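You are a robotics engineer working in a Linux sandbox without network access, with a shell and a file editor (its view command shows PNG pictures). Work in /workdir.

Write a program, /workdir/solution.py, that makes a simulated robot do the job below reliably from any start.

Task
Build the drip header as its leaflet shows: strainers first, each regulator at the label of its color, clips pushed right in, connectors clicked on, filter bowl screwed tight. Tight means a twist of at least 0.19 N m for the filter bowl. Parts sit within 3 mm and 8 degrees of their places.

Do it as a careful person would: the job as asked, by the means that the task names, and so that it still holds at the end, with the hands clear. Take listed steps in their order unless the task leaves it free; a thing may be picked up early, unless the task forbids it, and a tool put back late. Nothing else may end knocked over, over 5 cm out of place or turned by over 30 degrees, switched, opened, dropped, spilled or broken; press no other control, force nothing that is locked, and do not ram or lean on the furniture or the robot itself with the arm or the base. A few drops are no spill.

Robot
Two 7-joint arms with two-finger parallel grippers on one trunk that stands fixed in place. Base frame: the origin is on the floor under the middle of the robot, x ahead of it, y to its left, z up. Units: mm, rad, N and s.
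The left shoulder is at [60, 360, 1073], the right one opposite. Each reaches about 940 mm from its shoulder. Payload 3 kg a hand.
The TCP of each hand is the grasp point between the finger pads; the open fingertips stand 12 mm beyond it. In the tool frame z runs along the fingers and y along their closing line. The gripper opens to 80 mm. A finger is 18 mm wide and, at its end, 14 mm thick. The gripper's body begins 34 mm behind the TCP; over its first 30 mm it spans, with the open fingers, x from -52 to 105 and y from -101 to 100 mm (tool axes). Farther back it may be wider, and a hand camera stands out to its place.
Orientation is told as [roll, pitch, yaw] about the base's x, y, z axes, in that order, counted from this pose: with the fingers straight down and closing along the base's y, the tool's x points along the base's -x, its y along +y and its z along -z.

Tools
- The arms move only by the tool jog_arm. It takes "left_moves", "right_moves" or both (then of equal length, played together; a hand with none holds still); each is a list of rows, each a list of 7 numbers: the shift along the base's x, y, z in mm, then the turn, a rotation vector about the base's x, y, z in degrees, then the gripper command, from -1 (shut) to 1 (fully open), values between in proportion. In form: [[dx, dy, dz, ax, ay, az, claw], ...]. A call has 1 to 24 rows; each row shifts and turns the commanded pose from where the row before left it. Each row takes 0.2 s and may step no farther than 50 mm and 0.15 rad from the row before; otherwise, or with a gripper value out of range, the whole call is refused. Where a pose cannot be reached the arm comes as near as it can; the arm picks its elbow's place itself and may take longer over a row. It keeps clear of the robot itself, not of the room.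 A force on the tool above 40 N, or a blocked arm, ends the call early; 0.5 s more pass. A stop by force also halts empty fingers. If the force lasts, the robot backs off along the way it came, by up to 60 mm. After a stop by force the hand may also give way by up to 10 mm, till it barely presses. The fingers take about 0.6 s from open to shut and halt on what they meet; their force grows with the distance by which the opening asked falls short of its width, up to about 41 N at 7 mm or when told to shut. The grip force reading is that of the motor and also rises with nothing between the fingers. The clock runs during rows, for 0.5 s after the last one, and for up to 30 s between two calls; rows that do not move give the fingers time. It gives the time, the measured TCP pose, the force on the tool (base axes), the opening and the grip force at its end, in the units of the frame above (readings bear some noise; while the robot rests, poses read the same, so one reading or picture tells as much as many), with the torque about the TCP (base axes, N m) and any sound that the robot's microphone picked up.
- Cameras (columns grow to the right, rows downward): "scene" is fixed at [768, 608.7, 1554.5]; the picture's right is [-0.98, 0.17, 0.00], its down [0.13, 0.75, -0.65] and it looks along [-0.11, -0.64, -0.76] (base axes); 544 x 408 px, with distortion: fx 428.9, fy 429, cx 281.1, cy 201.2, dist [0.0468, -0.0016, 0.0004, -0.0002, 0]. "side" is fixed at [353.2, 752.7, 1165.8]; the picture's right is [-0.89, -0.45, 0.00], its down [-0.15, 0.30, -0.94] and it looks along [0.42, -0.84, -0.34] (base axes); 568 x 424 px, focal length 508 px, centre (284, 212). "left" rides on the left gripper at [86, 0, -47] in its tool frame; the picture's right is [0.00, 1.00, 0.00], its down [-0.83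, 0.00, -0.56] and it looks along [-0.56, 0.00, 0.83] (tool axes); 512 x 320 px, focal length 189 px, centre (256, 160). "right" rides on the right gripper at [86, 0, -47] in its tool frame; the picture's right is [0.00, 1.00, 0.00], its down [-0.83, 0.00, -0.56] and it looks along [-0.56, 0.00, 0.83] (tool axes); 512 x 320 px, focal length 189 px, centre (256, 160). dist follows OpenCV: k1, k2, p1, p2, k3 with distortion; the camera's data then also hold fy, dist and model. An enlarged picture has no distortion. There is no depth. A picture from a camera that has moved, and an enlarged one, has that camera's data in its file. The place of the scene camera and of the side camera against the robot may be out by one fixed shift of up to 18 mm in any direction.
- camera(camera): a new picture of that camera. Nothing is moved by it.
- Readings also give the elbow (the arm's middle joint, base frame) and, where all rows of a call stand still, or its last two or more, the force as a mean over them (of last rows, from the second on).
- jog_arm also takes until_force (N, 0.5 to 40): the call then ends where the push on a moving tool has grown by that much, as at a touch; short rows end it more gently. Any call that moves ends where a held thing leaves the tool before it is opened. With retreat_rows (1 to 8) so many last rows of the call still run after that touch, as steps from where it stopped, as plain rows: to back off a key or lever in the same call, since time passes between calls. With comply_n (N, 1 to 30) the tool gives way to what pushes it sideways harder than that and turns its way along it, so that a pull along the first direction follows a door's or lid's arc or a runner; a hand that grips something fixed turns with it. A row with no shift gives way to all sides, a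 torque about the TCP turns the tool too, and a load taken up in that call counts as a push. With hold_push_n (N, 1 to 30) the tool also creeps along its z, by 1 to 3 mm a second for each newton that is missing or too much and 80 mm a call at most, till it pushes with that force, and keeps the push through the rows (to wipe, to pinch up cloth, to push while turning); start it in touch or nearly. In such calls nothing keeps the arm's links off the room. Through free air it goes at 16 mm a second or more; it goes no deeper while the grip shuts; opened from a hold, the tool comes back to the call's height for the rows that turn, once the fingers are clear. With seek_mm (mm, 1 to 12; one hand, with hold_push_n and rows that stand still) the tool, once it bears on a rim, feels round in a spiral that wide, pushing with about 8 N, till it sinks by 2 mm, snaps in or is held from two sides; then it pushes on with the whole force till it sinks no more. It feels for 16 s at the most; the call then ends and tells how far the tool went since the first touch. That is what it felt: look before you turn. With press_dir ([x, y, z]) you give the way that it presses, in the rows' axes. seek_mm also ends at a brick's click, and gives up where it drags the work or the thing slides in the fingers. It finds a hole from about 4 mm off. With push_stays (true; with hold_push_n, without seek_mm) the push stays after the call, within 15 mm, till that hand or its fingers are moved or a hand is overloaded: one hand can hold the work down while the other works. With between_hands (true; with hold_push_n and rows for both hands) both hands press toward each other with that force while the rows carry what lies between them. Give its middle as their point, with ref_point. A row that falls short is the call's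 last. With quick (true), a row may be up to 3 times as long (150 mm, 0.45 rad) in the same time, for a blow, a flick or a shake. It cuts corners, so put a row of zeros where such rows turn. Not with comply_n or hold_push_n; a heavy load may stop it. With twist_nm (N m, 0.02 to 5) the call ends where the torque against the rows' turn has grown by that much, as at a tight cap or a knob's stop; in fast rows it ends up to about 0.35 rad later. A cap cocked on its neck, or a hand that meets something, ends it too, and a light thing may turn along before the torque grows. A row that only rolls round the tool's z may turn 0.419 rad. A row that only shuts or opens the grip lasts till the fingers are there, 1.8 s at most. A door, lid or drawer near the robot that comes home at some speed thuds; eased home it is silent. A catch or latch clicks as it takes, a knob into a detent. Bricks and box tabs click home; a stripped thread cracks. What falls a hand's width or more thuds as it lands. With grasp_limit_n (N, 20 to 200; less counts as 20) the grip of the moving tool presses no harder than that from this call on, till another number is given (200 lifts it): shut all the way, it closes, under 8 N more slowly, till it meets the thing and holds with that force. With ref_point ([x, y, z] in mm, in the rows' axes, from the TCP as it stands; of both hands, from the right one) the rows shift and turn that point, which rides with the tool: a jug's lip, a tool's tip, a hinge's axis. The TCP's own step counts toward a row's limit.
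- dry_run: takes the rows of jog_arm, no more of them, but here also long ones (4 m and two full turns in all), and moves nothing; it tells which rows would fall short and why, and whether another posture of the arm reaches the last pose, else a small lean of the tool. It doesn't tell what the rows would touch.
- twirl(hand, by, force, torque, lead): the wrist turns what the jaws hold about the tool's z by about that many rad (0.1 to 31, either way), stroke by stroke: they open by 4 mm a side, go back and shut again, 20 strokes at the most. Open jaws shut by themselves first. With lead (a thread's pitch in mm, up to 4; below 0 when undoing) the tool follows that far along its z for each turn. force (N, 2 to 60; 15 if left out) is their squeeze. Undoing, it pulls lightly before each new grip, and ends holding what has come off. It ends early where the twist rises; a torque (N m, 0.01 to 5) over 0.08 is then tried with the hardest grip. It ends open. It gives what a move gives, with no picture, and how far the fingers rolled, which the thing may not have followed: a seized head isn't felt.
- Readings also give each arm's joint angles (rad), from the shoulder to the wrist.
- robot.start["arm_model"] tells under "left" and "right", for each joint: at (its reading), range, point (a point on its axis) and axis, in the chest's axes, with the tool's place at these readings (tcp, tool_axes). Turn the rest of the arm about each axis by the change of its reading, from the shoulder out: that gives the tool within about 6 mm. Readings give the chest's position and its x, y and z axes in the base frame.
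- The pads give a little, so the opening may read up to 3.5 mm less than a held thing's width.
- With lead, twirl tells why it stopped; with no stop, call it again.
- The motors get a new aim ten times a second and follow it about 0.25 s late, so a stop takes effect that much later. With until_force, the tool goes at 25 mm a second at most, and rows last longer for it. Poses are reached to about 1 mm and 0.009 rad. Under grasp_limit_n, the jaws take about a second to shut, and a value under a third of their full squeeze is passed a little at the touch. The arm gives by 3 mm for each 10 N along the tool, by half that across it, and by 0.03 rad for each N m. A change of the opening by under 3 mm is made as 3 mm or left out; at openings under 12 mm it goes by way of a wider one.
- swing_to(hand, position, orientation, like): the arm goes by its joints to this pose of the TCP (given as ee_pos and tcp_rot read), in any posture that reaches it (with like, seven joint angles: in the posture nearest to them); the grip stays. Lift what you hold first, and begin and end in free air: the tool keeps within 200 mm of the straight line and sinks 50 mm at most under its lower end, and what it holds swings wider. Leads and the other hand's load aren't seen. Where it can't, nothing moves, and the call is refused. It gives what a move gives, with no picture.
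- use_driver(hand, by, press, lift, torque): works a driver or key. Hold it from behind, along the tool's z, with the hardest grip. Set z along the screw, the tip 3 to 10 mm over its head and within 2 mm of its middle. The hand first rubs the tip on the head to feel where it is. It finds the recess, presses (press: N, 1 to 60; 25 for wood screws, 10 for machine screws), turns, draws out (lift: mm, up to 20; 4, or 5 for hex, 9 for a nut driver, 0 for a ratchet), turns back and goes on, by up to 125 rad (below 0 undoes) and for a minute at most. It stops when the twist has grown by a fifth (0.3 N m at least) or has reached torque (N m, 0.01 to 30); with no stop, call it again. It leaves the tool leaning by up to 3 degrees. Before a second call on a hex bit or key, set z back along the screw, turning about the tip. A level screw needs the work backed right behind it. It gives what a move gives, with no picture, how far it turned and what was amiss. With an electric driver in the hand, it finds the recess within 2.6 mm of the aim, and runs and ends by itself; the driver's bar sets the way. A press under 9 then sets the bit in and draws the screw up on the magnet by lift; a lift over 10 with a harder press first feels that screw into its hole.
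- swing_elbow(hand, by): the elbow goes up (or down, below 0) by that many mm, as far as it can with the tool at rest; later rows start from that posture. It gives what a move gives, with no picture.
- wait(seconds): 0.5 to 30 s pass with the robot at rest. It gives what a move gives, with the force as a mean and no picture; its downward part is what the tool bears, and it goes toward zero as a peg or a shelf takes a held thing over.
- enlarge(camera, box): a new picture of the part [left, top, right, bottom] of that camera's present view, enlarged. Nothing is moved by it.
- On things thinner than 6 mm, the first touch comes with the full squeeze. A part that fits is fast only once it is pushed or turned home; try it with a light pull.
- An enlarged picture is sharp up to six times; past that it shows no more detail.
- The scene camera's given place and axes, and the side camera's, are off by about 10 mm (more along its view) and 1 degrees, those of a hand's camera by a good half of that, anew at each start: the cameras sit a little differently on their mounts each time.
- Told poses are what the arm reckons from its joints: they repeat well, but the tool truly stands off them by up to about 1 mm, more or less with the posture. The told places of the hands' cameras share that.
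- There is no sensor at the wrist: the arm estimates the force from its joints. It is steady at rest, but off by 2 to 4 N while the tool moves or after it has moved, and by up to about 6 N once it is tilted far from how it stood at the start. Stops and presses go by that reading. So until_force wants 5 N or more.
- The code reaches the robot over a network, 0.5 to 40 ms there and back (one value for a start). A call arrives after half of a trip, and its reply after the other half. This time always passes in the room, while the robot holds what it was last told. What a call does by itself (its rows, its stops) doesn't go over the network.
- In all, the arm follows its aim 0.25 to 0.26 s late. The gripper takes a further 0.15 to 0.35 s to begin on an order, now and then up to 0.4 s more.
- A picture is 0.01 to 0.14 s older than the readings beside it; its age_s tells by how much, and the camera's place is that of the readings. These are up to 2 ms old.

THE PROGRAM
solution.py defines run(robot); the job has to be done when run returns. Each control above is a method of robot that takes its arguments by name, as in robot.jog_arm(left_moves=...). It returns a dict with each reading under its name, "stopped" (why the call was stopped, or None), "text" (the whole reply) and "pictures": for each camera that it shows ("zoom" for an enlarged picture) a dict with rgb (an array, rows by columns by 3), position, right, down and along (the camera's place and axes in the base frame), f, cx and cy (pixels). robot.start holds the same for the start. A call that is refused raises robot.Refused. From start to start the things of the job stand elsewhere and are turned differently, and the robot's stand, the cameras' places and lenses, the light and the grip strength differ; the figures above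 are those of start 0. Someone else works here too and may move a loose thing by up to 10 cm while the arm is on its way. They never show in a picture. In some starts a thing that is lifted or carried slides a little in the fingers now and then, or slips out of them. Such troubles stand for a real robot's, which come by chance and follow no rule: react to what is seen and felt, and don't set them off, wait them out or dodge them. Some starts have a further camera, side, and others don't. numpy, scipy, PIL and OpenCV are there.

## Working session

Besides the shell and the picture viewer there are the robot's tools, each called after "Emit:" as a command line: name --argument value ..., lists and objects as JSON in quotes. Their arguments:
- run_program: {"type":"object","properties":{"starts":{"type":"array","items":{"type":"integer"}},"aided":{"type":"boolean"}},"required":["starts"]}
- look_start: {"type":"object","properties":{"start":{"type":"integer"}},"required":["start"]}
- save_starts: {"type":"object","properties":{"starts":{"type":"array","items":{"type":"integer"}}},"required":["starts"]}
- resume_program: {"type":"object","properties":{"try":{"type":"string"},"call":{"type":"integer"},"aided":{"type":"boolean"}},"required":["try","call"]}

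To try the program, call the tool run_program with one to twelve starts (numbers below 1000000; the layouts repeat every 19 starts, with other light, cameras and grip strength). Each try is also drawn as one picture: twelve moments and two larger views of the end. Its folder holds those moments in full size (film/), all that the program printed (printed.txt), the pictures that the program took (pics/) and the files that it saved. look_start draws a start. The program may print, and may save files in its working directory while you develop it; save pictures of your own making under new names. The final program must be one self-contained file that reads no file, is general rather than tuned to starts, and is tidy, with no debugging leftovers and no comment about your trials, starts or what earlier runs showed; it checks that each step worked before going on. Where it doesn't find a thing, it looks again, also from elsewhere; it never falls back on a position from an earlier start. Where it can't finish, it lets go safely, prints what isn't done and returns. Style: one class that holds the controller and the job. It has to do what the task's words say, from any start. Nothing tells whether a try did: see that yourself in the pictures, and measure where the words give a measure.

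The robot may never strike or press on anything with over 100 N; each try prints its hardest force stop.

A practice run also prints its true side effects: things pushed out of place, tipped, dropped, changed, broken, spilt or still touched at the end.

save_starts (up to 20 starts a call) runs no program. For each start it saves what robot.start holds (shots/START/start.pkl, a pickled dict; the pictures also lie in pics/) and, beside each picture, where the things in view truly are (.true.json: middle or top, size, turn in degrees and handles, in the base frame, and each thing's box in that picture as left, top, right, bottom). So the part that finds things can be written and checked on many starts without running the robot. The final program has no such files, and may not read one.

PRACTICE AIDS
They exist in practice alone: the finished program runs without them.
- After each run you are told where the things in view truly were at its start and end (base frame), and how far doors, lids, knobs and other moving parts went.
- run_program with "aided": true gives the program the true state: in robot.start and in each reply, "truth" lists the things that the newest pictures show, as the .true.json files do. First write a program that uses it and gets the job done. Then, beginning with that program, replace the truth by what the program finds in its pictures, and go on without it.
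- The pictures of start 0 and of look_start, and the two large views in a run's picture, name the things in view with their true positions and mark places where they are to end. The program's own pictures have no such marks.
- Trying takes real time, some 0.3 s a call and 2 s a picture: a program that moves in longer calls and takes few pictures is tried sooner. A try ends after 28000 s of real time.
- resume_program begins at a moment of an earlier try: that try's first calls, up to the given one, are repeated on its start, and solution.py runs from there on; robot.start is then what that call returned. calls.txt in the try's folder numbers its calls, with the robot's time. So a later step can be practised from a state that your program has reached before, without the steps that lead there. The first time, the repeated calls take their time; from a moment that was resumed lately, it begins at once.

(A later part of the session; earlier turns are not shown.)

```bash
cd /workdir && sed -n 1,520p solution.py
```

```text
"""Builds the drip header: strainers, regulators, clips, connectors, filter screen, bowl.

Lengths are in mm. A pose is a 4 x 4 matrix in the base frame. The z axis of a round part
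runs from its foot to its top; the x axis of a clip runs from its handle to its tips.
"""
from itertools import combinations, permutations, product
from types import SimpleNamespace as Record

import cv2
import numpy as np
from scipy.spatial import ConvexHull
from scipy.spatial.transform import Rotation


def require(condition, trouble):
    if not condition:
        raise RuntimeError(trouble)


def batches(items, size=400):
    return [items[first:first + size] for first in range(0, len(items), size)]


# ---------------------------------------------------------------- poses

def rotated(vector):
    """The pose, or poses, of a turn about the origin by a rotation vector."""
    vector = np.array(vector, float)
    pose = np.zeros(vector.shape[:-1] + (4, 4))
    pose[..., :3, :3] = Rotation.from_rotvec(vector).as_matrix()
    pose[..., 3, 3] = 1
    return pose


def turned(axis, degrees):
    return rotated(np.multiply.outer(np.radians(degrees), np.eye(3)["xyz".index(axis)]))


def shifted(x=0.0, y=0.0, z=0.0):
    shift = np.stack(np.broadcast_arrays(x, y, z), -1)
    pose = np.tile(np.eye(4), shift.shape[:-1] + (1, 1))
    pose[..., :3, 3] = shift
    return pose


def inverted(pose):
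    return np.linalg.inv(pose)


def placed(pose, points):
    """Points of a thing's own frame in the frame that its pose, or poses, are told in."""
    return points @ np.swapaxes(pose[..., :3, :3], -1, -2) + pose[..., None, :3, 3]


def difference(start, end):
    """The shift and the rotation vector that lead from one pose to another."""
    turn = end[..., :3, :3] @ np.swapaxes(start[..., :3, :3], -1, -2)
    return end[..., :3, 3] - start[..., :3, 3], Rotation.from_matrix(turn).as_rotvec()


def nudged(pose, twist, pivot):
    """The pose after a shift (twist[:3]) and a turn (twist[3:]) about a pivot."""
    motion = rotated(twist[..., 3:])
    motion[..., :3, 3] = twist[..., :3] + pivot - motion[..., :3, :3] @ pivot
    return motion @ pose


def apart(start, end):
    """The distance in mm and the angle in degrees between two poses."""
    shift, turn = difference(start, end)
    return np.linalg.norm(shift), np.degrees(np.linalg.norm(turn))


def leaning(azimuth, tilt, side=1):
    """Fingers that lean from straight down toward an azimuth; side 1 has the camera ahead."""
    return turned("z", azimuth) @ turned("y", -tilt) @ np.diag([side, -side, -1.0, 1.0])


def unit(vectors):
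    return vectors / (np.linalg.norm(vectors, axis=-1, keepdims=True) + 1e-9)


# ---------------------------------------------------------------- arms

EASY_POSTURE = np.array([0, 0.4, 0, 1.6, 0, 1.3, -0.8])
POSTURE_SPREAD = np.array([1.2, 0.7, 0.3, 0.8, 1.2, 1.2, 2.8])
POSTURE_WEIGHT = np.array([0, 0, 0.6, 0, 0.3, 0, 0])


def arm_model(start, hand):
    """An arm's joint axes, with a table of postures from which to solve for a pose."""
    told, chest = start["arm_model"][hand], np.eye(4)
    chest[:3, :3], chest[:3, 3] = np.transpose(start["chest axes"]), start["chest position"]
    tool = shifted(*told["tcp"])
    tool[:3, :3] = Rotation.from_matrix(np.transpose(told["tool_axes"])).as_matrix()
    arm = Record(zero=np.array(told["at"]), limits=np.transpose(told["range"]), tool=chest @ tool,
                 points=placed(chest, np.array(told["point"])),
                 axes=unit(np.array(told["axis"])) @ chest[:3, :3].T)
    arm.postures = EASY_POSTURE + POSTURE_SPREAD * np.random.default_rng(0).uniform(-1, 1, (6000, 7))
    arm.keys = pose_keys(forward(arm, arm.postures)[0])
    arm.handicaps = np.float32(0.5 * (arm.keys ** 2).sum(1) + 0.06 * arm.postures[:, 4] ** 2)
    return arm


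def pose_keys(poses):
    wrist = poses[:, :3, 3] - 200 * poses[:, :3, 2]
    return np.hstack([wrist / 400, poses[:, :3, 0], poses[:, :3, 2]]).astype(np.float32)


def forward(arm, postures):
    """For each posture: the tool's pose, a point on each joint's axis and that axis."""
    link, points, axes = np.tile(np.eye(4), (len(postures), 1, 1)), [], []
    for point, axis, angle in zip(arm.points, arm.axes, (postures - arm.zero).T):
        points.append(link[:, :3, :3] @ point + link[:, :3, 3])
        axes.append(link[:, :3, :3] @ axis)
        joint = rotated(np.outer(angle, axis))
        joint[:, :3, 3] = point - joint[:, :3, :3] @ point
        link = link @ joint
    return link @ arm.tool, np.stack(points, 1), np.stack(axes, 1)


def inverse(arm, poses):
    """Postures for the tool's poses, and the strain of each: infinite where out of reach."""
    nearness = pose_keys(poses) @ arm.keys.T - arm.handicaps
    postures = arm.postures[nearness.argmax(1)]
    low, high = arm.limits[0] + 0.1, arm.limits[1] - 0.1
    low[3] = 0.62
    for step in range(40):
        tool, points, axes = forward(arm, postures)
        shift, turn = difference(tool, poses)
        error = np.hstack([shift / 300, turn])
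        size = np.linalg.norm(error, axis=1, keepdims=True)
        slopes = np.concatenate([np.cross(axes, tool[:, None, :3, 3] - points) / 300, axes], 2)
        crowding = np.maximum(low + 0.35 - postures, 0) - np.maximum(postures - high + 0.35, 0)
        pull = (POSTURE_WEIGHT * (EASY_POSTURE - postures) + crowding) * (0.5 if step < 28 else 0)
        wanted = error / np.maximum(1, size / 0.4) - (pull[:, None] @ slopes)[:, 0]
        normal = np.swapaxes(slopes, 1, 2) @ slopes + 1e-3 * np.eye(6)
        change = pull + (slopes @ np.linalg.solve(normal, wanted[..., None]))[..., 0]
        postures = np.clip(postures + np.clip(change, -0.4, 0.4), low, high)
    strain = (POSTURE_WEIGHT * (postures - EASY_POSTURE) ** 2 + 40 * crowding ** 2).sum(1)
    return postures, np.where(size[:, 0] < 2e-3, strain, np.inf)


def strains(arm, poses):
    """The strain of each pose, solved for only where the wrist is within reach."""
    result = np.full(len(poses), np.inf)
    near = np.linalg.norm(poses[:, :3, 3] - 200 * poses[:, :3, 2] - arm.points[1], axis=1) < 806
    for some in batches(np.flatnonzero(near)):
        result[some] = inverse(arm, poses[some])[1]
    return result


# ---------------------------------------------------------------- shapes

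FACETS = 16


def solid(corners, colour):
    """A convex piece: its corners, bounding planes, faces and sharp edges."""
    corners = np.array(corners, float)
    hull = ConvexHull(corners)
    planes = np.unique(hull.equations.round(4), axis=0)
    edges = [corners[np.delete(hull.simplices[face], corner)]
             for (face, corner), other in np.ndenumerate(hull.neighbors)
             if face < other and hull.equations[face, :3] @ hull.equations[other, :3] < 0.85]
    return Record(corners=corners, planes=planes, colour=colour, edges=edges, barrel=None,
                  faces=corners[hull.simplices], normals=hull.equations[:, :3])


def block(xs, ys, zs, colour):
    return solid(list(product(xs, ys, zs)), colour)


def ring(radius, z, count):
    angles = np.arange(count) * 2 * np.pi / count
    return np.c_[radius * np.cos(angles), radius * np.sin(angles), np.full(count, z)]


def lathed(*sections, frame=np.eye(4)):
    """Round pieces about a frame's z axis, from rows of z0, z1, r0, r1 and colour."""
    pieces = []
    for z0, z1, r0, r1, colour in sections:
        piece = solid(placed(frame, np.r_[ring(r0, z0, FACETS), ring(r1, z1, FACETS)]), colour)
        piece.edges, piece.barrel = [], (frame, z0, z1, r0, r1)
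        pieces.append(piece)
    return pieces


def stroke(start, end, spacing):
    """Points along a line, each followed by the line's direction."""
    count = max(1, round(np.linalg.norm(end - start) / spacing))
    points = start + np.outer((np.arange(count) + 0.5) / count, end - start)
    return np.c_[points, np.tile(unit(end - start), (count, 1))]


def shape(pieces, spacing):
    """A union of pieces, with samples of its skin and of the edges that show from any side."""
    planes = np.tile([0, 0, 0, -1.0], (len(pieces), max(len(p.planes) for p in pieces), 1))
    skin, colours, edges = [], [], []
    for index, piece in enumerate(pieces):
        planes[index, :len(piece.planes)] = piece.planes
        sides = piece.faces[:, 1:] - piece.faces[:, :1]
        areas = np.cumsum(np.linalg.norm(np.cross(sides[:, 0], sides[:, 1]), axis=1) / 2)
        face = np.searchsorted(areas, np.arange(spacing ** 2 / 2, areas[-1], spacing ** 2))
        shares = np.outer(np.arange(1, len(face) + 1), [0.7549, 0.5698]) % 1
        shares = np.where(shares.sum(1, keepdims=True) > 1, 1 - shares, shares)
        points = piece.faces[face, 0] + np.einsum("ni,nij->nj", shares, sides[face])
        skin.append(np.c_[points, piece.normals[face]])
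        colours += [piece.colour] * len(face)
        edges += [stroke(start, end, 0.7 * spacing) for start, end in piece.edges]
        if piece.barrel:
            frame, z0, z1, r0, r1 = piece.barrel
            for radius, z in ((r0, z0), (r1, z1)):
                rim = placed(frame, ring(radius, z, 24))
                edges.append(np.c_[rim, unit(np.roll(rim, 1, 0) - np.roll(rim, -1, 0))])
    skin, edges = np.vstack(skin), np.vstack(edges)
    probes = skin[:, :3] + 0.05 * skin[:, 3:]
    bare = ((planes[..., :3] @ probes.T + planes[..., 3:]).max(1) > 0).all(0)
    edges = edges[np.unique(edges[:, :3].round(1), axis=0, return_index=True)[1]]
    return Record(pieces=pieces, planes=planes, spacing=spacing, edges=edges,
                  points=skin[bare, :3], normals=skin[bare, 3:], colours=np.array(colours)[bare],
                  corners=np.vstack([piece.corners for piece in pieces]),
                  round=all(piece.barrel for piece in pieces))


def hull_points(body):
    return np.r_[body.points, body.edges[:, :3], body.corners]


def slab(*levels):
    """A piece of the hand, from rows of z and the extents in x and y there."""
    return solid([(x, y, z) for z, xs, ys in levels for x in xs for y in ys], "white")


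TOLD_MOUNT = shifted(86, 0, -47) @ turned("y", -34.14) @ turned("z", 90)
FINGER = shape([slab((12, (-9, 9), (0, 14)), (-10, (-9, 9), (0, 15))),
                slab((-10, (-9, 9), (0, 17)), (-22, (-11, 11), (0, 27)), (-36, (-11, 11), (0, 27)))], 3.5)
PALM = shape([slab((-34, (-20, 20), (-102, 102)), (-100, (-32, 32), (-102, 102)))], 8)
WRIST = shape([slab((-45, (-53, -20), (-17, 17)), (-82, (-53, -20), (-17, 17))),
               slab((-42, (75, 110), (-15, 15)), (-76, (75, 110), (-15, 15))),
               slab((-58, (80, 100), (-8, 8)), (-125, (10, 40), (-8, 8))),
               *lathed((-300, -100, 66, 52, "white"))], 12)


def hand_points(opening, fingers_only=False):
    finger = hull_points(FINGER) + (0, opening / 2, 0)
    return np.vstack([finger, finger * (1, -1, 1), *map(hull_points, () if fingers_only else (PALM, WRIST))])


# ---------------------------------------------------------------- the things on the bench

SOCKETS = (0.0, -65.0, -130.0, -195.0)
FILTER = 90.0
LABEL_COLOURS = ("green", "red", "yellow", "blue")
GRIP_TILTS = (-40, -20, 0, 20, 35, 45, 55, 65, 90, 115, 135)


def header_shape(labels):
    """The header, about the foot of the first socket's axis; the labels lie toward -x."""
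    pieces = [block((-59.6, 50), (-243.5, 155), (0, 17.4), "board"),
              *lathed((-233, -219, 14.1, 14.1, "dark"), (-219, 133, 12.2, 12.2, "dark"),
                      (133, 155.2, 13.1, 13.1, "yellow"), frame=shifted(z=33) @ turned("x", -90)),
              *lathed((19, 52, 26.8, 26.8, "dark"), (52, 68.3, 20.5, 19.6, "dark"),
                      (68.3, 83.2, 9.3, 8, "dark"), frame=shifted(y=FILTER))]
    for y, label in zip(SOCKETS, labels):
        pieces += [block((-58.5, -35), (y - 28, y + 28), (18.36, 18.4), label),
                   *lathed((30, 87.1, 16.9, 16.9, "dark"), (87.1, 87.14, 11.6, 11.6, "dark"), frame=shifted(y=y))]
    return shape(pieces, 8)


def label_points(y):
    return np.array(list(product(range(-55, -38, 4), y + np.arange(-24, 25, 4), [18.4])))


def rack_shape():
    holes = [lathed((16, 16.04, 10.8, 10.8, "wood"), frame=shifted(x, y))[0] for x in (-32, 32) for y in (-32, 32)]
    return shape([block((-50, 50), (-60, 60), (0, 4), "wood"), block((-51, 51), (-51, 51), (4, 16), "wood"),
                  *holes], 8)


def regulator_shape(colour):
    return shape(lathed((0, 10.6, 9.4, 10, colour), (10.6, 17.6, 7, 7, colour), (17.6, 23.8, 9.5, 9.5, colour),
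                        (23.8, 27.5, 15, 15, colour), (27.5, 55.7, 13, 13, colour),
                        (55.7, 71, 7.3, 7.5, "dark"), (71, 74, 7.5, 6.2, "dark")), 4.5)


def clip_shape():
    fork = [solid([(x, side * y, z) for x, y in ((4.5, 7.4), (4.5, 12.4), (23.5, 7.4), (23.5, 12.4),
                                                 (28.5, 9), (28.5, 10.9)) for z in (0, 3.5)], "white")
            for side in (-1, 1)] + [block((-7.5, 4.5), (-12.4, 12.4), (0, 3.5), "white")]
    for piece in fork:
        piece.edges = [edge for edge in piece.edges if edge[:, 2].min() > 0]
    return shape([block((-28.2, -5.2), (-5.8, 5.8), (0.8, 17.4), "white"), *fork], 3)


def grip_spot(frame, width, cost, tilts=GRIP_TILTS, slant=0.4):
    """Where to hold a part: a frame for the TCP, the hand's tilts in it, and the steepest line of closing."""
    return Record(frame=frame, width=width, cost=cost, tilts=tilts, slant=slant)


def across(z, width, cost, offset=0.0, slant=0.15):
    """A spot where the fingers close across a round part, with the TCP offset toward the hand."""
    return grip_spot(shifted(-offset, 0, z), width, cost, slant=slant)


def endwise(length):
    """The spots where the fingers close on the two ends of a round part."""
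    frame = shifted(z=length / 2) @ turned("x", 90)
    return [grip_spot(frame @ shifted(x, 0, 4.5), length, 5 + abs(x) / 3, [0], 0.15) for x in (0, -5, 5)]


def clip_spots():
    """The spots where the fingers close on a clip's handle and, if it has tumbled, on its whole length."""
    whole = [shifted(0.2, 0, 7) @ inverted(rest) @ shifted(0, 4, 6.7) @ turned("z", 90) for rest in TUMBLED]
    return [grip_spot(shifted(-22, 0, 16.8), 11.6, 0), grip_spot(shifted(-12, 0, 18.5), 11.6, 4),
            *[grip_spot(shifted(-16.7, 0, 19) @ turned("z", yaw), 23, 5) for yaw in (-90, 90)],
            *[grip_spot(frame, 56.7, 6, (-40, -20, 20, 40)) for frame in whole]]


def grips_at(body, spots):
    """The grips in which only the pads touch a part; those cost more that have the camera see it end on."""
    grips = []
    for spot in spots:
        for tilt, side in product(spot.tilts, (1, -1)):
            pose = spot.frame @ leaning(0, tilt, side)
            x, y, z = placed(inverted(pose), hull_points(body)).T
            on_palm = (z < -31) & (np.abs(x) < 24)
            on_fingers = (np.abs(x) < 9.5) & (np.abs(z) < 12.5) & (np.abs(y) > spot.width / 2 + 0.5)
            end_on = body.round * max(abs(unit((pose @ TOLD_MOUNT)[:3, 3] - spot.frame[:3, 3])[2]) - 0.9, 0)
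            cost = spot.cost + 30 * end_on + 0.5 * (side < 0) + (min(tilt, 65) / 40 - 1) ** 2
            if not (on_palm | on_fingers).any():
                grips += [Record(pose=pose, width=spot.width, opening=min(spot.width + gap, 80), slant=spot.slant,
                                 cost=cost + extra) for gap, extra in ((14, 0), (7, 3))]
    return grips


def kind_of_part(body, rests, spots, seat, way, clear, entered, caught, proof, short=0, push=0):
    """What the job knows of a kind of part.

    rests: the ways in which it can lie on the bench; spots: where to hold it.
    seat: its x and z against its socket or the filter; way: the direction in which it goes in.
    In mm before the seat it is still free (clear), past the rim (entered), safe from falling (caught)
    and let go (short). push: the force that drives it home.
    proof: the merit that a fit at its seat needs, as the empty seat bears some likeness to it.
    """
    return Record(body=body, rests=rests, grips=grips_at(body, spots), seat=seat, way=way, clear=clear,
                  entered=entered, caught=caught, proof=proof, short=short, push=push)


STANDING, LYING, UPENDED = np.eye(4), turned("y", 90), turned("x", 180)
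TUMBLED = [turned("x", 115), turned("x", -115), UPENDED]
UP, DOWN, AHEAD = np.array([0, 0, 1.0]), np.array([0, 0, -1.0]), np.array([1.0, 0, 0])
RACK = rack_shape()
KINDS = {
    **{colour + " regulator": kind_of_part(
        regulator_shape(colour), [STANDING, LYING],
        [across(46, 26, 0, 3.5), across(72, 15, 3), across(26, 30, 4, 3), *endwise(74)],
        seat=(0, 63), way=DOWN, clear=52, entered=19, caught=12, proof=0.8, push=16) for colour in LABEL_COLOURS},
    "connector": kind_of_part(
        shape(lathed((0, 20.1, 13.45, 13.45, "yellow"), (20.1, 24.7, 12.6, 12.6, "yellow"),
                     (24.7, 26.2, 12.6, 11.1, "yellow"), (26.2, 32, 5.3, 4.4, "yellow"),
                     (32, 38, 5.7, 4.4, "yellow"), (38, 44, 5.7, 4.3, "yellow")), 4), [STANDING, LYING],
        [across(17, 26.9, 0, 3.5), across(8, 26.9, 2, 3.5), *endwise(44)],
        seat=(0, 119), way=DOWN, clear=32, entered=16.5, caught=2, proof=0.92, push=26),
    "bowl": kind_of_part(
        shape(lathed((0, 20, 25.7, 25.8, "mesh"), (20, 82.8, 24, 23.8, "pane"),
                     (82.8, 85.5, 23.8, 21.3, "glass")), 7), [STANDING, LYING, UPENDED],
        [across(68, 48, 0), across(40, 48, 2), across(15, 51.5, 4), across(45, 48, 8, 7, slant=0.55)],
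        seat=(0, 63), way=DOWN, clear=78, entered=3.5, caught=3.5, proof=0.78),
    "screen": kind_of_part(
        shape(lathed((0, 8, 14.8, 14.8, "dark"), (8, 52.3, 14.35, 14.35, "steel"),
                     (52.3, 60, 14.9, 14.9, "dark"), (60, 60.04, 11, 11, "dark")), 4.5), [STANDING, LYING],
        [across(45, 29.5, 0, 2), across(25, 29.5, 3, 2), *endwise(60)],
        seat=(0, 68), way=DOWN, clear=28, entered=10, caught=10, proof=0.92, push=10),
    "clip": kind_of_part(
        clip_shape(), [STANDING, *TUMBLED, turned("y", -90)], clip_spots(),
        seat=(-12, 77.2), way=AHEAD, clear=42, entered=24, caught=12, proof=0.7, push=22),
    "strainer": kind_of_part(
        shape(lathed((0, 1.8, 9.85, 9.85, "mesh"), (1.8, 14.8, 9.33, 9.33, "steel"), (14.8, 16.6, 9.9, 9.9, "mesh"),
                     (17.56, 17.6, 7.9, 7.9, "white"), (17.6, 54.5, 3.33, 3.33, "white"),
                     (54.5, 58.1, 3.33, 1.55, "white")), 3), [STANDING, LYING],
        [across(55, 6.8, 0), across(55, 6.8, 2, 7), across(36, 6.8, 3, 9), across(9, 19.7, 4, 7)],
        seat=(0, 44), way=DOWN, clear=55, entered=10, caught=10, proof=0.6, short=6),
}
FINGERTIPS = Record(body=Record(round=True), grips=[
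    Record(pose=leaning(0, tilt, side) @ shifted(9 * side, y, -13), width=gap, opening=gap, slant=0.15,
           cost=(tilt + gap) / 30)
    for tilt in (10, 25, 35, 45, 55) for side in (1, -1) for gap, y in ((0, 0), (80, -47), (80, 47))])


def thing(name, pose):
    return Record(name=name, kind=KINDS[name], body=KINDS[name].body, pose=pose)


def shortfall(kind, pose, seat):
    """How far a part still has to go along its way to a seat."""
    return (seat - pose)[:3, 3] @ seat[:3, :3] @ kind.way


# ---------------------------------------------------------------- pictures

FILM = np.array([512, 320])

# Brightness, red over green and green over blue (logarithms, against the bench top): means, spreads.
COLOURS = {
    "bench": (-0.10, 0.00, 0.00, 0.17, 0.016, 0.016),
    "glass": (-0.12, 0.04, 0.06, 0.17, 0.03, 0.02),
    "white": (0.20, 0.13, 0.10, 0.20, 0.03, 0.025),
    "dark": (-1.00, 0.13, 0.07, 0.38, 0.045, 0.035),
    "mesh": (-0.62, 0.04, 0.01, 0.15, 0.028, 0.02),
    "board": (-0.45, 0.44, 0.35, 0.28, 0.06, 0.09),
    "wood": (-0.20, 0.34, 0.37, 0.30, 0.04, 0.06),
    "yellow": (-0.52, 0.33, 0.95, 0.38, 0.06, 0.26),
    "red": (-0.65, 1.00, 0.13, 0.30, 0.20, 0.06),
    "green": (-0.70, -0.38, 0.50, 0.35, 0.22, 0.13),
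    "blue": (-0.50, -0.15, -0.36, 0.28, 0.14, 0.11),
}
BLENDS = {**{colour: [colour] for colour in COLOURS}, "label": LABEL_COLOURS,
          "mesh": ["mesh", "dark"], "pane": ["glass", "mesh", "dark"], "steel": ["white", "glass", "mesh", "dark"]}
CHANNELS = list(BLENDS)


def colour_features(rgb):
    logs = np.log(cv2.GaussianBlur(rgb.astype(np.float32), (0, 0), 0.8) + 12)
    return logs @ np.float32([[1 / 3, 1, 0], [1 / 3, -1, 1], [1 / 3, 0, -1]])


def bench_tint(views):
    """The commonest bluish colour of a camera's pictures of the bench."""
    tints = np.vstack([colour_features(view.rgb)[::4, ::4, 1:].reshape(-1, 2) for view in views])
    counts, *bins = np.histogram2d(*tints.T, bins=40, range=[(-0.4, 0.0), (-0.35, 0.05)])
    peak = np.unravel_index(cv2.GaussianBlur(counts, (0, 0), 1).argmax(), counts.shape)
    rough = np.array([edges[index] for edges, index in zip(bins, peak)])
    return np.median(tints[np.abs(tints - rough).max(1) < 0.04], axis=0)


def colour_evidence(view):
    """For each pixel and channel, from -1 (another colour) to 1 (that colour)."""
    features = colour_features(view.rgb)
    features[..., 1:] -= view.camera.tint
    bench = np.abs(features[..., 1:]).max(2) < 0.03
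    features[..., 0] -= np.percentile(features[bench, 0], 60) if bench.mean() > 0.03 else np.log(160)
    fits = {colour: -4 * np.log1p((((features - np.float32(model[:3])) / np.float32(model[3:])) ** 2).sum(2) / 5)
            - np.float32(np.log(model[3:]).sum()) for colour, model in COLOURS.items()}
    evidence = []
    for blend in BLENDS.values():
        rival = np.max([fit - 2 * (colour != "bench") for colour, fit in fits.items() if colour not in blend], 0)
        evidence.append(np.tanh((np.max([fits[colour] for colour in blend], 0) - np.maximum(rival, -1)) / 2))
    return np.float16(np.dstack(evidence) * view.open[..., None])


def eye(view):
    return view.tool @ view.camera.mount


def project(view, points):
    """Pixel places of points, their depths, and which of them lie in the picture."""
    return on_film(view, placed(inverted(eye(view)), points))


def on_film(view, points):
    depths = np.maximum(points[..., 2], 1)
    pixels = points[..., :2] * (view.f / depths)[..., None] + np.float32(view.centre)
    columns, rows = pixels[..., 0], pixels[..., 1]
    return pixels, depths, (depths > 20) & (columns > 1) & (rows > 1) & (columns < FILM[0] - 1) & (rows < FILM[1] - 1)


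def sampled(image, pixels, inside, *channel):
    """The image's values at pixel places; 0 outside."""
    pixels = (pixels * inside[..., None]).astype(int)
    return image[(pixels[..., 1], pixels[..., 0], *channel)].astype(np.float32) * inside


def silhouette(view, pieces, pose, margin):
    """The pixels that the pieces cover, widened by a margin in mm."""
    mask = np.zeros(view.rgb.shape[:2], np.uint8)
    for piece in pieces:
        pixels, depths, _ = project(view, placed(pose, piece.corners))
        if depths.min() > 5:
            fill(mask, pixels, margin * view.f / depths.mean(), 1)
    return mask > 0


def fill(image, corners, margin, value):
    """Paints the hull of the corners, widened by a margin."""
    hull = cv2.convexHull(np.round((corners - 0.5) * 16).astype(np.int32))
    cv2.fillConvexPoly(image, hull, value, shift=4)
    if margin >= 0.75:
        cv2.polylines(image, [hull], True, value, round(2 * margin), shift=4)


def explain(view, known):
    """Takes a known thing's pixels out of the evidence for others."""
    for colour in sorted({piece.colour for piece in known.body.pieces}):
        mask = silhouette(view, [piece for piece in known.body.pieces if piece.colour == colour], known.pose, 2)
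        view.evidence[mask & (view.evidence[..., CHANNELS.index(colour)] > -0.6), 1:] = -0.25


def support(body, poses, views, others=None):
    """For each pose: the seen area of a thing, and that area counted by how its colours match.

    Given the other things, there is only one pose, and what they hide of it is left out.
    """
    channels = np.array([CHANNELS.index(colour) for colour in body.colours])
    skin, normals = np.float32(body.points), np.float32(body.normals)
    seen, matched = np.zeros(len(poses)), np.zeros(len(poses))
    for view in views:
        local = np.float32(inverted(eye(view)) @ poses)
        near = np.flatnonzero(on_film(view, placed(local, skin[::len(skin) // 8]))[2].any(1))
        for some in batches(near):
            pixels, _, inside = on_film(view, placed(local[some], skin))
            if others is not None:
                inside &= shown(body.points, body, poses[0], view, others)
            sights = unit(np.einsum("nij,ni->nj", local[some, :3, :3], -local[some, :3, 3]) - skin.mean(0))
            facing = np.maximum(sights @ normals.T, 0) * inside * body.spacing ** 2
            seen[some] += facing.sum(1)
            matched[some] += (facing * sampled(view.evidence, pixels, inside, channels)).sum(1)
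    return seen, matched
```

```bash
cd /workdir && sed -n 520,1000p solution.py
```

```text
def middle(body, pose):
    return placed(pose, (body.corners.min(0) + body.corners.max(0))[None] / 2)[..., 0, :]


def climb(body, poses, views, spread, rounds):
    """Random search from the poses for the best colour match; spread's rows are the free twists."""
    rng = np.random.default_rng(0)
    for step in range(rounds + 1):
        best = poses[np.argsort(-support(body, poses, views)[1])[:5]]
        twists = rng.normal(size=(70, len(spread))) @ spread * 0.7 ** step
        poses = np.r_[best, nudged(np.resize(best, (70, 4, 4)), twists, middle(body, best[0]))]
    return best[0]


def hidden(points, viewpoint, body, pose):
    """Which of the points a body hides from a viewpoint."""
    local = placed(inverted(pose), np.r_[points, [viewpoint]])
    heights = body.planes[..., :3] @ local.T + body.planes[..., 3:] + 0.3
    starts, rises = heights[..., :-1], heights[..., -1:] - heights[..., :-1]
    crossing = -starts / np.where(np.abs(rises) < 1e-9, 1e-9, rises)
    enter = np.where(rises <= -1e-9, crossing, 0).max(1, initial=0)
    leave = np.where(rises > -1e-9, crossing, 1).min(1, initial=1)
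    return (enter < leave).any(0)


def shown(points, body, pose, view, others):
    """Which of a thing's own points a view shows."""
    points = placed(pose, points)
    visible = project(view, points)[2]
    for other in [Record(body=body, pose=pose), *view.own_hand, *others]:
        visible[visible] = ~hidden(points[visible], eye(view)[:3, 3], other.body, other.pose)
    return visible


def outline(body, pose, view, others):
    """The points of a thing's edges that a view shows, and their directions, in its own frame."""
    viewpoint, edges = eye(view)[:3, 3], [body.edges]
    for frame, z0, z1, r0, r1 in (piece.barrel for piece in body.pieces if piece.barrel):
        x, y, _ = placed(inverted(pose @ frame), viewpoint[None])[0]
        if z1 - z0 > 3 and np.hypot(x, y) > 1.5 * r0:
            for angle in np.arctan2(y, x) + np.array([-1, 1]) * np.arccos(r0 / np.hypot(x, y)):
                ends = np.c_[np.outer([r0, r1], [np.cos(angle), np.sin(angle)]), [z0, z1]]
                edges.append(stroke(*placed(frame, ends), 0.4 * body.spacing))
    edges = np.vstack(edges)
    edges = edges[shown(edges[:, :3], body, pose, view, others)]
    spots = (project(view, placed(pose, edges[:, :3]))[0] - project(view, pose[None, :3, 3])[0]) / view.f
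    spots *= np.linalg.norm(viewpoint - pose[:3, 3]) / (0.4 * body.spacing)
    edges = edges[np.unique(spots.round() @ (1, 1000), return_index=True)[1]]
    return edges[:, :3], edges[:, 3:]


def edge_planes(view, points, directions, reach):
    """Seeks an edge within reach of each point: the planes through the camera and it, and its contrast."""
    pixels, depths, _ = project(view, points)
    along = unit(project(view, points + 0.1 * directions)[0] - pixels)
    across = along[:, ::-1] * (-1, 1)
    span = max(2.5, reach * view.f / np.median(depths))
    offsets = np.arange(-round(2 * span) - 2, round(2 * span) + 3) / 2
    profile = 0
    for slide in (-1.5, 0, 1.5):
        probes = (pixels + slide * along)[:, None] + offsets[:, None] * across[:, None] - 0.5
        profile += cv2.remap(view.smooth, probes.astype(np.float32), None, cv2.INTER_LINEAR,
                             borderMode=cv2.BORDER_REPLICATE)
    slopes, offsets = np.linalg.norm(profile[:, 4:] - profile[:, :-4], axis=2) / 6, offsets[2:-2]
    peaks = (slopes[:, 1:-1] >= slopes[:, :-2]) & (slopes[:, 1:-1] > slopes[:, 2:])
    strengths = peaks * np.sqrt(slopes[:, 1:-1]) * np.exp(-(offsets[1:-1] / span) ** 2)
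    best, each = strengths.argmax(1) + 1, np.arange(len(points))
    before, at, after = (slopes[each, best + step] for step in (-1, 0, 1))
    found = offsets[best] + np.clip((before - after) / (before - 2 * at + after - 1e-6), -1, 1) / 4
    rays = np.c_[(pixels + found[:, None] * across - view.centre) / view.f, np.ones(len(points))]
    return unit(np.cross(rays, np.c_[along, np.zeros(len(points))])), at * peaks.any(1)


def sight(body, pose, view, others, reach):
    """Points of a thing's edges, each with the plane (camera axes) and the weight of the edge seen near it."""
    points, directions = outline(body, pose, view, others)
    if len(points) == 0:
        return view, points, points, np.zeros(0)
    normals, contrast = edge_planes(view, placed(pose, points), directions @ pose[:3, :3].T, reach)
    return view, points, normals, np.minimum(contrast / 12, 1) * (contrast > 2.5)


def fit_edges(body, pose, views, spread, reaches, others=(), camera=None, guesses=None):
    """Moves a pose, within the twists of spread, till the thing's edges lie on those in the views.

    Given a camera, its mount is fitted too; guesses are first poses, one for each view.
    Returns the pose and the share of its edges that were found.
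    """
    amounts = np.zeros(len(spread) + 6)
    mount_spread = np.diag([8, 8, 8, 0.02, 0.02, 0.02]) * (camera is not None)
    for reach in reaches:
        sightings = [sight(body, guess, view, others, reach)
                     for view, guess in zip(views, guesses or [pose] * len(views))]
        trust = np.hstack([sighting[3] for sighting in sightings])
        for scale in reach * np.array([8, 4, 2, 1, 0.5, 0.5] if guesses else [0.6, 0.33, 0.33]):
            pivot, slopes, misses = middle(body, pose), [], []
            for view, points, normals, _ in sightings:
                world, outward = placed(pose, points), normals @ eye(view)[:3, :3].T
                local = placed(inverted(eye(view)), world)
                slopes.append(np.c_[np.c_[outward, np.cross(world - pivot, outward)] @ spread.T,
                                    -np.c_[normals, np.cross(local, normals)] @ mount_spread])
                misses.append((normals * local).sum(1))
            slopes, misses = np.vstack(slopes), np.hstack(misses)
            weights = trust / (1 + (misses / scale) ** 2) / (0.5 * reach) ** 2
            change = -np.linalg.solve(slopes.T @ (weights[:, None] * slopes) + np.eye(len(amounts)),
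                                      slopes.T @ (weights * misses) + amounts)
            amounts += change
            pose = nudged(pose, change[:-6] @ spread, pivot)
            if camera:
                camera.mount = camera.mount @ nudged(np.eye(4), change[-6:] @ mount_spread, np.zeros(3))
        guesses = None
    met = (np.abs(misses) < reaches[-1] * (0.4 + 0.08 * body.spacing)) & (trust > 0)
    return pose, met.sum() / max(len(met), 20)


def freedom(slide, spin, rise=0.0, tip=0.0):
    """Twists of a thing on the bench: mm along it, degrees about the vertical, mm up, degrees over."""
    return np.diag([slide, slide, rise, *np.radians([tip, tip, spin])])


def set_aside(view, fixtures, bench):
    """Clears the evidence of fixed things and of wide areas that are not the bench top; marks the rest as bare.

    Along the rim of a wide area bright colours are kept, for a part may overhang the bench's edge.
    """
    foreign = view.evidence[..., 0] <= 0
    for fixture in fixtures:
        explain(view, fixture)
        foreign &= ~silhouette(view, fixture.body.pieces, fixture.pose, 3)
    radius = round(36 * view.f / (eye(view)[2, 3] - bench))
    disc = cv2.getStructuringElement(cv2.MORPH_ELLIPSE, (2 * radius + 1,) * 2)
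    padded = np.pad(np.uint8(foreign), 2 * radius, constant_values=1)
    wide = cv2.dilate(cv2.morphologyEx(padded, cv2.MORPH_OPEN, disc), np.ones((5, 5)))
    wide = wide[2 * radius:-2 * radius, 2 * radius:-2 * radius] > 0
    view.evidence[wide] = np.minimum(view.evidence[wide], np.isin(CHANNELS, LABEL_COLOURS))
    view.evidence[(cv2.erode(np.uint8(wide), disc) > 0) & view.open] = -0.25
    view.bare = ~wide & view.open


def yawed(body, rest, step):
    """The poses of a thing that rests in one way on z = 0, with its middle over the origin."""
    pose = shifted(*-middle(body, rest)[:2], -placed(rest, body.corners)[:, 2].min()) @ rest
    return turned("z", np.arange(0, 360, 360 if body.round and abs(rest[2, 2]) > 0.99 else step)) @ pose


def proposals(body, rests, views, floor):
    """Poses of a thing, in each way it can rest on a floor's relief, wherever the views show one of its colours."""
    step, poses = 1.6 * body.spacing, []
    channels = [CHANNELS.index(colour) for colour in set(body.colours)]
    tinted = [view.evidence[..., channels].max(2) for view in views]
    x, y = (axis.ravel() for axis in np.meshgrid(np.arange(470, 1050, step), np.arange(-680, 680, step)))
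    z = floor[tuple(np.int32(np.c_[x, y] - MAP_ORIGIN).T)]
    spots = np.unique(np.r_[np.c_[x, y, z], np.c_[x, y, np.full(len(x), floor.min())]], axis=0)
    for rest in rests:
        ways = yawed(body, rest, 20)
        points = spots + middle(body, ways[0])
        votes = sum(sampled(image, *project(view, points)[::2]) for view, image in zip(views, tinted))
        poses += [shifted(*spots[votes > 0.5].T) @ way for way in ways]
    return np.concatenate(poses)


def appraised(body, pose, views, spread, reaches, others):
    """A thing fitted near a pose, with the shares of its colours and edges that the views bear out."""
    pose, edges = fit_edges(body, pose, views, spread, reaches, others)
    seen, matched = np.ravel(support(body, pose[None], views, others))
    colours = matched / (seen + 0.05 * len(body.points) * body.spacing ** 2)
    return Record(body=body, pose=pose, weight=matched * edges, colours=colours, edges=edges,
                  merit=edges + colours / 2)


def fit_held(body, pose, view, others):
    """The best fit of a part between the fingers, where it may have slid or turned about their closing line."""
    axes = view.tool[:3, :3].T
    play = np.block([[np.diag([2, 0.5, 2]) @ axes, np.zeros((3, 3))],
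                     [np.zeros((3, 3)), np.diag(np.radians([0.5, 4, 0.5])) @ axes]])
    slides = np.r_[np.zeros((1, 6)), np.random.default_rng(0).normal(size=(120, 6)) * (1, 0, 1, 0, 1, 0)] @ play
    fits = [appraised(body, pose, [view], play, (2.5, 1.5, 1, 0.7, 0.7, 0.4), others)]
    for twists, reach in ((slides[:40], 1.6), (2.8 * slides, 3)):
        fits += [appraised(body, start, [view], play, (reach, 1.5, 1, 0.7, 0.4), others)
                 for start in nudged(pose, twists, view.tool[:3, 3])]
        best = max(fits, key=lambda fit: fit.merit - min(sum(apart(pose, fit.pose)) / 80, 0.2)
                   + 0.06 * (fit is fits[0]))
        if best.edges > 0.68:
            break
    return best


def settle(body, poses, views, others, loose):
    """The best fit of a thing near the given poses: flat on the bench or, if it is loose, propped up."""
    starts = np.array([climb(body, pose[None], views, freedom(body.spacing, 10), 6) for pose in poses])
    fits = [appraised(body, pose, views, freedom(3, 4, 2 * loose), (3, 2, 1.5, 1), others) for pose in starts]
    best = max(fits, key=lambda fit: fit.weight)
    if not loose:
        return best
    if body.round and abs(best.pose[2, 2]) < 0.5:
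        fits += [appraised(body, best.pose @ shifted(z=slide), views, freedom(3, 4, 2), (3, 2, 1.5, 1), others)
                 for slide in (-14, -7, 7, 14)]
        best = max(fits, key=lambda fit: fit.weight)
    propped = climb(body, starts, views, freedom(5, 8, 7, 14), 9)
    propped = appraised(body, propped, views, freedom(2, 4, 2, 4), (3, 2, 1.5, 1), others)
    return propped if propped.weight > 1.2 * best.weight else best


def find(body, rests, count, views, floor, others, loose=True):
    """Up to count things of one shape, best first; the search goes on while any of them is doubtful."""
    views = [Record(**{**vars(view), "evidence": view.evidence.copy()}) for view in views]
    poses, found = proposals(body, rests, views, floor), []
    places, ways = middle(body, poses), np.c_[poses[:, 2], poses[:, 0, :3] > 0.01].round(2)
    seen, matched = support(body, poses, views)
    ranks = matched / (seen + 0.2 * len(body.points) * body.spacing ** 2)
    reach = 0.25 * np.ptp(body.corners, axis=0).max()
    for _ in range(count + 6):
        if sum(fit.merit > 0.88 for fit in found) == count or len(poses) == 0 or ranks.max() < -0.1:
            break
        distances = np.linalg.norm(places - places[ranks.argmax()], axis=1)
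        near = np.flatnonzero((distances < 2 * reach) & (ranks > -1))
        near = near[np.argsort(-matched[near])]
        firsts = near[np.sort(np.unique(ways[near], axis=0, return_index=True)[1])[:3]]
        fit = settle(body, poses[firsts], views, others, loose)
        ranks[(distances < reach) | (np.linalg.norm(places - middle(body, fit.pose), axis=1) < reach)] = -1
        if fit.merit > 0.55 and fit.colours > 0.15:
            found.append(fit)
            for view in views:
                explain(view, fit)
            near = np.flatnonzero((np.linalg.norm(places - middle(body, fit.pose), axis=1) < 5 * reach) & (ranks > -1))
            matched[near] = support(body, poses[near], views)[1]
            ranks[near] = matched[near] / (seen[near] + 0.2 * len(body.points) * body.spacing ** 2)
    return sorted(found, key=lambda fit: -fit.merit)[:count]


# ---------------------------------------------------------------- room for the hands

MAP_ORIGIN, MAP_SIZE = np.array([350, -750]), (850, 1500)


def relief(terrain, things):
    """The height of the bench and all that stands on it, in cells of a millimetre."""
    layer = np.zeros_like(terrain)
    pieces = [placed(each.pose, piece.corners) for each in things for piece in each.body.pieces]
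    for corners in sorted(pieces, key=lambda corners: corners[:, 2].max()):
        fill(layer, (corners[:, :2] - MAP_ORIGIN)[:, ::-1], 0, corners[:, 2].max())
    return np.maximum(terrain, layer)


def widened(heights, margin):
    outline = cv2.MORPH_ELLIPSE if margin < 10 else cv2.MORPH_RECT
    return cv2.dilate(heights, cv2.getStructuringElement(outline, (2 * margin + 1,) * 2))


def overlap(heights, poses, points):
    """For each pose: how deep the deepest of the points lies in a relief."""
    frames = np.float32(shifted(*-MAP_ORIGIN) @ poses)[:, :3].swapaxes(0, 1)
    points, depths = np.float32(np.c_[points, np.ones(len(points))].T), np.zeros(len(poses))
    for some in batches(np.arange(len(poses)), 50):
        x, y, z = frames[:, some] @ points
        cells = x.astype(np.int32) * MAP_SIZE[1] + y.astype(np.int32)
        depths[some] = (heights.take(cells, mode="clip") - z).max(-1)
    return depths


def chart(views, bench):
    """Where the views show bare bench, and a terrain that rises steeply over whatever stands behind that."""
    x, y = np.meshgrid(*(np.arange(0, size, 5) + start for size, start in zip(MAP_SIZE, MAP_ORIGIN)), indexing="ij")
    points = np.stack([x, y, np.full(x.shape, bench)], -1)
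    votes = sum(sampled(view.bare, *project(view, points)[::2]) for view in views)
    bare = cv2.morphologyEx(np.uint8(votes > 0), cv2.MORPH_CLOSE, np.ones((3, 3))) > 0
    depths = np.cumsum(np.cumsum(~bare & (np.cumsum(bare, 0) > 20), 0) > 0, 0)
    rises = cv2.dilate(np.float32(np.minimum(10 * depths + 20 * (depths > 0), 290)), np.ones((1, 13)))
    return tuple(np.kron(cells, np.ones((5, 5))).astype(np.float32) for cells in (bare, bench + rises))


def spins(body, poses):
    """For each pose, the poses that a part cannot be told from; the first has a level y axis."""
    if not body.round:
        return poses[:, None]
    level = np.degrees(np.arctan2(poses[:, 2, 1], poses[:, 2, 0])) * (np.abs(poses[:, 2, 2]) < 0.995)
    return poses[:, None] @ turned("z", (level[:, None] + np.arange(0, 360, 10)).ravel()).reshape(-1, 36, 4, 4)


def crowding(reliefs, tools, grip):
    """The cost of the hand's nearness to things, from reliefs of growing margin; infinite in the first."""
    points, shut = hand_points(grip.opening), hand_points(grip.width, fingers_only=True)
    costs = np.where(overlap(reliefs[0], tools, np.r_[shut, points[::29]]) < -0.8, 0, np.inf)
    touching = np.flatnonzero(costs == 0)
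    for heights, cost in zip(reliefs[::-1], (1, 4, np.inf)):
        touching = touching[overlap(heights, tools[touching], points) > -0.8]
        costs[touching] = cost
    return costs


def cheapest(holds, count):
    """Which grips are among the cheapest of those that will do."""
    costs = holds[0].min((0, 1))
    return np.isfinite(costs) & (costs <= np.sort(costs)[count - 1])


def slanted(part, tool, slant):
    """The tool's pose, turned about a lying round part's axis till its line of closing has a slant."""
    axis = part.pose[:3, 2]
    if not part.body.round or abs(axis @ tool[:3, 1]) > 0.5 or abs(axis[2]) > 0.8:
        return tool
    angle = (slant - tool[2, 1]) / np.cross(axis, tool[:3, 1])[2]
    return nudged(tool, np.r_[0, 0, 0, angle * axis], part.pose[:3, 3])


# ---------------------------------------------------------------- the job

SIDES = {"left": 1, "right": -1}
BENCH = 740.0
STATIONS = ((585, 460), (745, 460), (745, 280), (745, 90), (585, 90), (585, 280))
OUTLOOKS = ((-15, 12, -1), (-65, 10, -1), (30, 10, -1), (-15, 35, -1), (-45, 45, 1))
NUDGES = ((0, 0), (0, 0), (1.5, 0), (-1.5, 0), (3, 0), (-3, 0), (0, 1.5), (0, -1.5), (4.5, 0), (-4.5, 0))
THREAD_DEPTH, TIGHT_TWIST = 9.0, 0.45
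PATIENCE = 15


class DripHeaderJob:
    """The controller of both arms, and the job that they do."""

    def __init__(self, robot):
        self.robot, self.troubles = robot, (RuntimeError, ValueError, robot.Refused)
        self.readings = dict(robot.start)
        self.arms = {hand: arm_model(robot.start, hand) for hand in SIDES}
        self.openings = {hand: robot.start[hand + "_opening"] for hand in SIDES}
        self.cameras = {hand: Record(mount=TOLD_MOUNT, tint=None) for hand in SIDES}
        self.unparked = set(SIDES)
        self.bench = BENCH
        self.terrain, self.bare = np.full(MAP_SIZE, BENCH + 100, np.float32), None
        self.header, self.headers = None, {}
        self.fixed, self.loose, self.places = [], [], []
        self.held, self.surveyed, self.mishaps = None, False, []

    # ------------------------------------------------------------ motion

    def tool(self, hand):
        pose = shifted(*self.readings[hand + "_ee_pos"])
        pose[:3, :3] = Rotation.from_euler("xyz", self.readings[hand + "_tcp_rot"]).as_matrix()
        return pose @ leaning(0, 0, -1)

    def rows(self, hand, poses, step, turn):
        """Rows for jog_arm that lead through the poses, at most step mm and turn rad each."""
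        poses = np.array([self.tool(hand), *poses])
        shifts, turns = difference(poses[:-1], poses[1:])
        lengths = np.maximum(np.linalg.norm(shifts, axis=1) / step, np.linalg.norm(turns, axis=1) / turn)
        marks = np.r_[0, np.cumsum(lengths + 1e-6)]
        stops = np.linspace(0, marks[-1], int(np.ceil(marks[-1])) + 1)
        leg = np.clip(np.searchsorted(marks, stops) - 1, 0, len(lengths) - 1)
        share = ((stops - marks[leg]) / np.diff(marks)[leg])[:, None]
        path = rotated(share * turns[leg]) @ poses[leg]
        path[:, :3, 3] = poses[leg, :3, 3] + share * shifts[leg]
        shifts, turns = difference(path[:-1], path[1:])
        return np.c_[shifts, np.degrees(turns), np.full(len(shifts), self.rest(hand)[0][6])].tolist()

    def rest(self, hand, count=1):
        return [[0.0] * 6 + [float(np.clip(self.openings[hand] / 40 - 1, -1, 1))]] * count

    def jog(self, hand, rows, **options):
        """Plays rows; returns why they were stopped, if they were."""
        for some in batches(rows, 24):
            self.readings.update(self.robot.jog_arm(**{hand + "_moves": some}, **options))
            if self.readings["stopped"]:
                break
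        return self.readings["stopped"]

    def move(self, hand, *poses, step=40, within=3.0):
        """Goes through free air by way of the poses, more gently with a part in the fingers."""
        step = min(step, 20) if self.held else step
        for _ in range(3):
            stop = self.jog(hand, self.rows(hand, poses, step, 0.14) + self.rest(hand))
            require(not stop, f"the {hand} arm was stopped: {stop}")
            distance, angle = apart(self.tool(hand), poses[-1])
            if distance < within and angle < within:
                return
            poses = poses[-1:]
        require(distance < 4 and angle < 4, f"the {hand} arm fell short")

    def press(self, hand, goal, force):
        """Goes slowly toward a pose till the push has grown by a force; returns whether it has."""
        step = max(1.5, apart(self.tool(hand), goal)[0] / 21)
        return bool(self.jog(hand, self.rows(hand, [goal], step, 0.03) + self.rest(hand, 2), until_force=force))

    def set_opening(self, hand, opening):
        self.openings[hand] = opening
        self.jog(hand, self.rest(hand, 4))

    def travel(self, hand, pose, offset=(0, 0, 0), opening=None):
        """Takes a hand up, over everything along the way of its joints, and down to an offset from a pose."""
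        if hand not in self.unparked:
            self.park()
        self.unparked.add(hand)
        opening = self.openings[hand] if opening is None else opening
        arm, start, goal = self.arms[hand], self.tool(hand), shifted(*offset) @ pose
        postures = np.linspace(self.readings[hand + "_joint angles"], inverse(arm, pose[None])[0][0], 50)
        path = shifted(*np.linspace(0, offset, 50).T) @ forward(arm, postures)[0]
        path[0], path[-1] = start, goal
        bulk = hand_points(max(self.readings[hand + "_opening"], opening))
        if self.held and self.held.hand == hand:
            bulk = np.r_[bulk, placed(self.held.pose, self.held.body.corners)]
        heights = widened(relief(self.terrain, self.fixed + self.loose), 20)
        level = (path[:, 2, 3] + overlap(heights, path, bulk)).max() + 18
        path[:, 2, 3] = np.maximum(np.linspace(start[2, 3], goal[2, 3], len(path)), level)
        if level > start[2, 3] + 1:
            self.move(hand, path[0])
        self.openings[hand] = opening
        self.move(hand, *path[1:])
        if level > goal[2, 3] + 1:
            self.move(hand, goal)

    def park(self):
        for hand in sorted(self.unparked):
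            self.travel(hand, shifted(430, 520 * SIDES[hand], 1060) @ leaning(0, 20, -1))
            self.unparked.remove(hand)

    # ------------------------------------------------------------ sight

    def look(self, hand, target=None, zoom=1.36):
        """A picture by a hand's camera: around a target, or of all that lies ahead of the fingers."""
        tool, camera = self.tool(hand), self.cameras[hand]
        view = Record(hand=hand, tool=tool, camera=camera, f=189, centre=FILM / 2)
        spot = np.array([256, 0]) if target is None else project(view, target[None])[0][0]
        corner = np.clip(spot - FILM / zoom / 2, 0, FILM - FILM / zoom - 0.01)
        box = np.r_[corner, corner + FILM / zoom].tolist()
        picture = self.robot.enlarge(camera=hand, box=box)["pictures"]["zoom"]
        view.rgb, view.f, view.centre = picture["rgb"], picture["f"], np.array([picture["cx"], picture["cy"]])
        view.smooth = cv2.GaussianBlur(view.rgb.astype(np.float32), (0, 0), 0.7)
        gap = shifted(y=self.readings[hand + "_opening"] / 2)
        view.own_hand = [Record(body=FINGER, pose=tool @ gap), Record(body=FINGER, pose=tool @ turned("z", 180) @ gap),
                         Record(body=PALM, pose=tool)]
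        view.open = ~np.any([silhouette(view, each.body.pieces, each.pose, 1) for each in view.own_hand], 0)
        if camera.tint is not None:
            view.evidence = colour_evidence(view)
        return view

    def vantage(self, hand, target, orientation, distances):
        """A free pose of the tool, so turned, whose camera looks at a target from the first distance that will do."""
        camera = orientation @ self.cameras[hand].mount
        poses = shifted(*(target - np.outer(distances, camera[:3, 2]) - camera[:3, 3]).T) @ orientation
        heights = widened(relief(self.terrain, self.fixed + self.loose), 20)
        fit = (inverse(self.arms[hand], poses)[1] < 4) & (overlap(heights, poses, hand_points(80)) < -10)
        return poses[fit.argmax()] if fit.any() else None

    def scan(self, offset):
        """Pictures of the whole bench from above, each hand taking its own side."""
        views = []
        for (hand, side), (x, y) in product(SIDES.items(), STATIONS):
            station = shifted(x + offset, side * (y - offset), 953 + abs(offset) / 2)
            self.travel(hand, station @ leaning(-10 * side * (y > 400), 34), opening=80)
            views.append(self.look(hand))
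        return views

    def find_header(self, views):
        """Finds the header, fits each hand's camera to it, and reads the colours of its labels."""
        body = header_shape(["label"] * len(SOCKETS))
        x, y, yaw = (axis.ravel() for axis in np.meshgrid(range(650, 1000, 30), range(-250, 400, 40), (-20, 0, 20)))
        middle_views = [view for view in views if abs(view.tool[1, 3]) < 350]
        rough = climb(body, shifted(x, y, BENCH) @ turned("z", yaw), middle_views, freedom(20, 8), 8)
        close = []
        for hand, side in SIDES.items():
            target = placed(rough, np.array([[-10, np.clip(100 * side - rough[1, 3], -150, 20), 50]]))[0]
            own = [view for view in views if view.hand == hand and support(body, rough[None], [view])[0][0] > 12000]
            for azimuth, tilt, camera_side in OUTLOOKS:
                pose = self.vantage(hand, target, leaning(side * azimuth, tilt, camera_side), range(230, 400, 20))
                if pose is not None:
                    self.travel(hand, pose)
                    own.append(self.look(hand, target, 2))
            guesses = [climb(body, rough[None], [view], freedom(8, 2, 5), 8) for view in own]
            self.headers[hand], edges = fit_edges(body, rough, own, freedom(10, 2, 10),
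                                                  (3, 3, 2.5, 2, 2, 1.5, 1.5, 1, 1), (), self.cameras[hand], guesses)
            require(edges > 0.62, "the header was not found")
            close += own
        left, right = self.headers.values()
        pose = nudged(left, np.hstack(difference(left, right)) / 2, left[:3, 3])
        labels = max(permutations(LABEL_COLOURS), key=lambda order: sum(
            sampled(view.evidence, *project(view, placed(pose, label_points(y)))[::2], CHANNELS.index(colour)).sum()
            for view in close for y, colour in zip(SOCKETS, order)))
        self.header, self.bench = Record(name="header", body=header_shape(labels), pose=pose), pose[2, 3]
        steps = [[("strainer", y) for y in SOCKETS], [(label + " regulator", y) for label, y in zip(labels, SOCKETS)],
                 [("clip", y) for y in SOCKETS], [("connector", y) for y in SOCKETS],
                 [("screen", FILTER)], [("bowl", FILTER)]]
        self.places = [Record(name=name, step=number, seat=shifted(KINDS[name].seat[0], y, KINDS[name].seat[1]))
```

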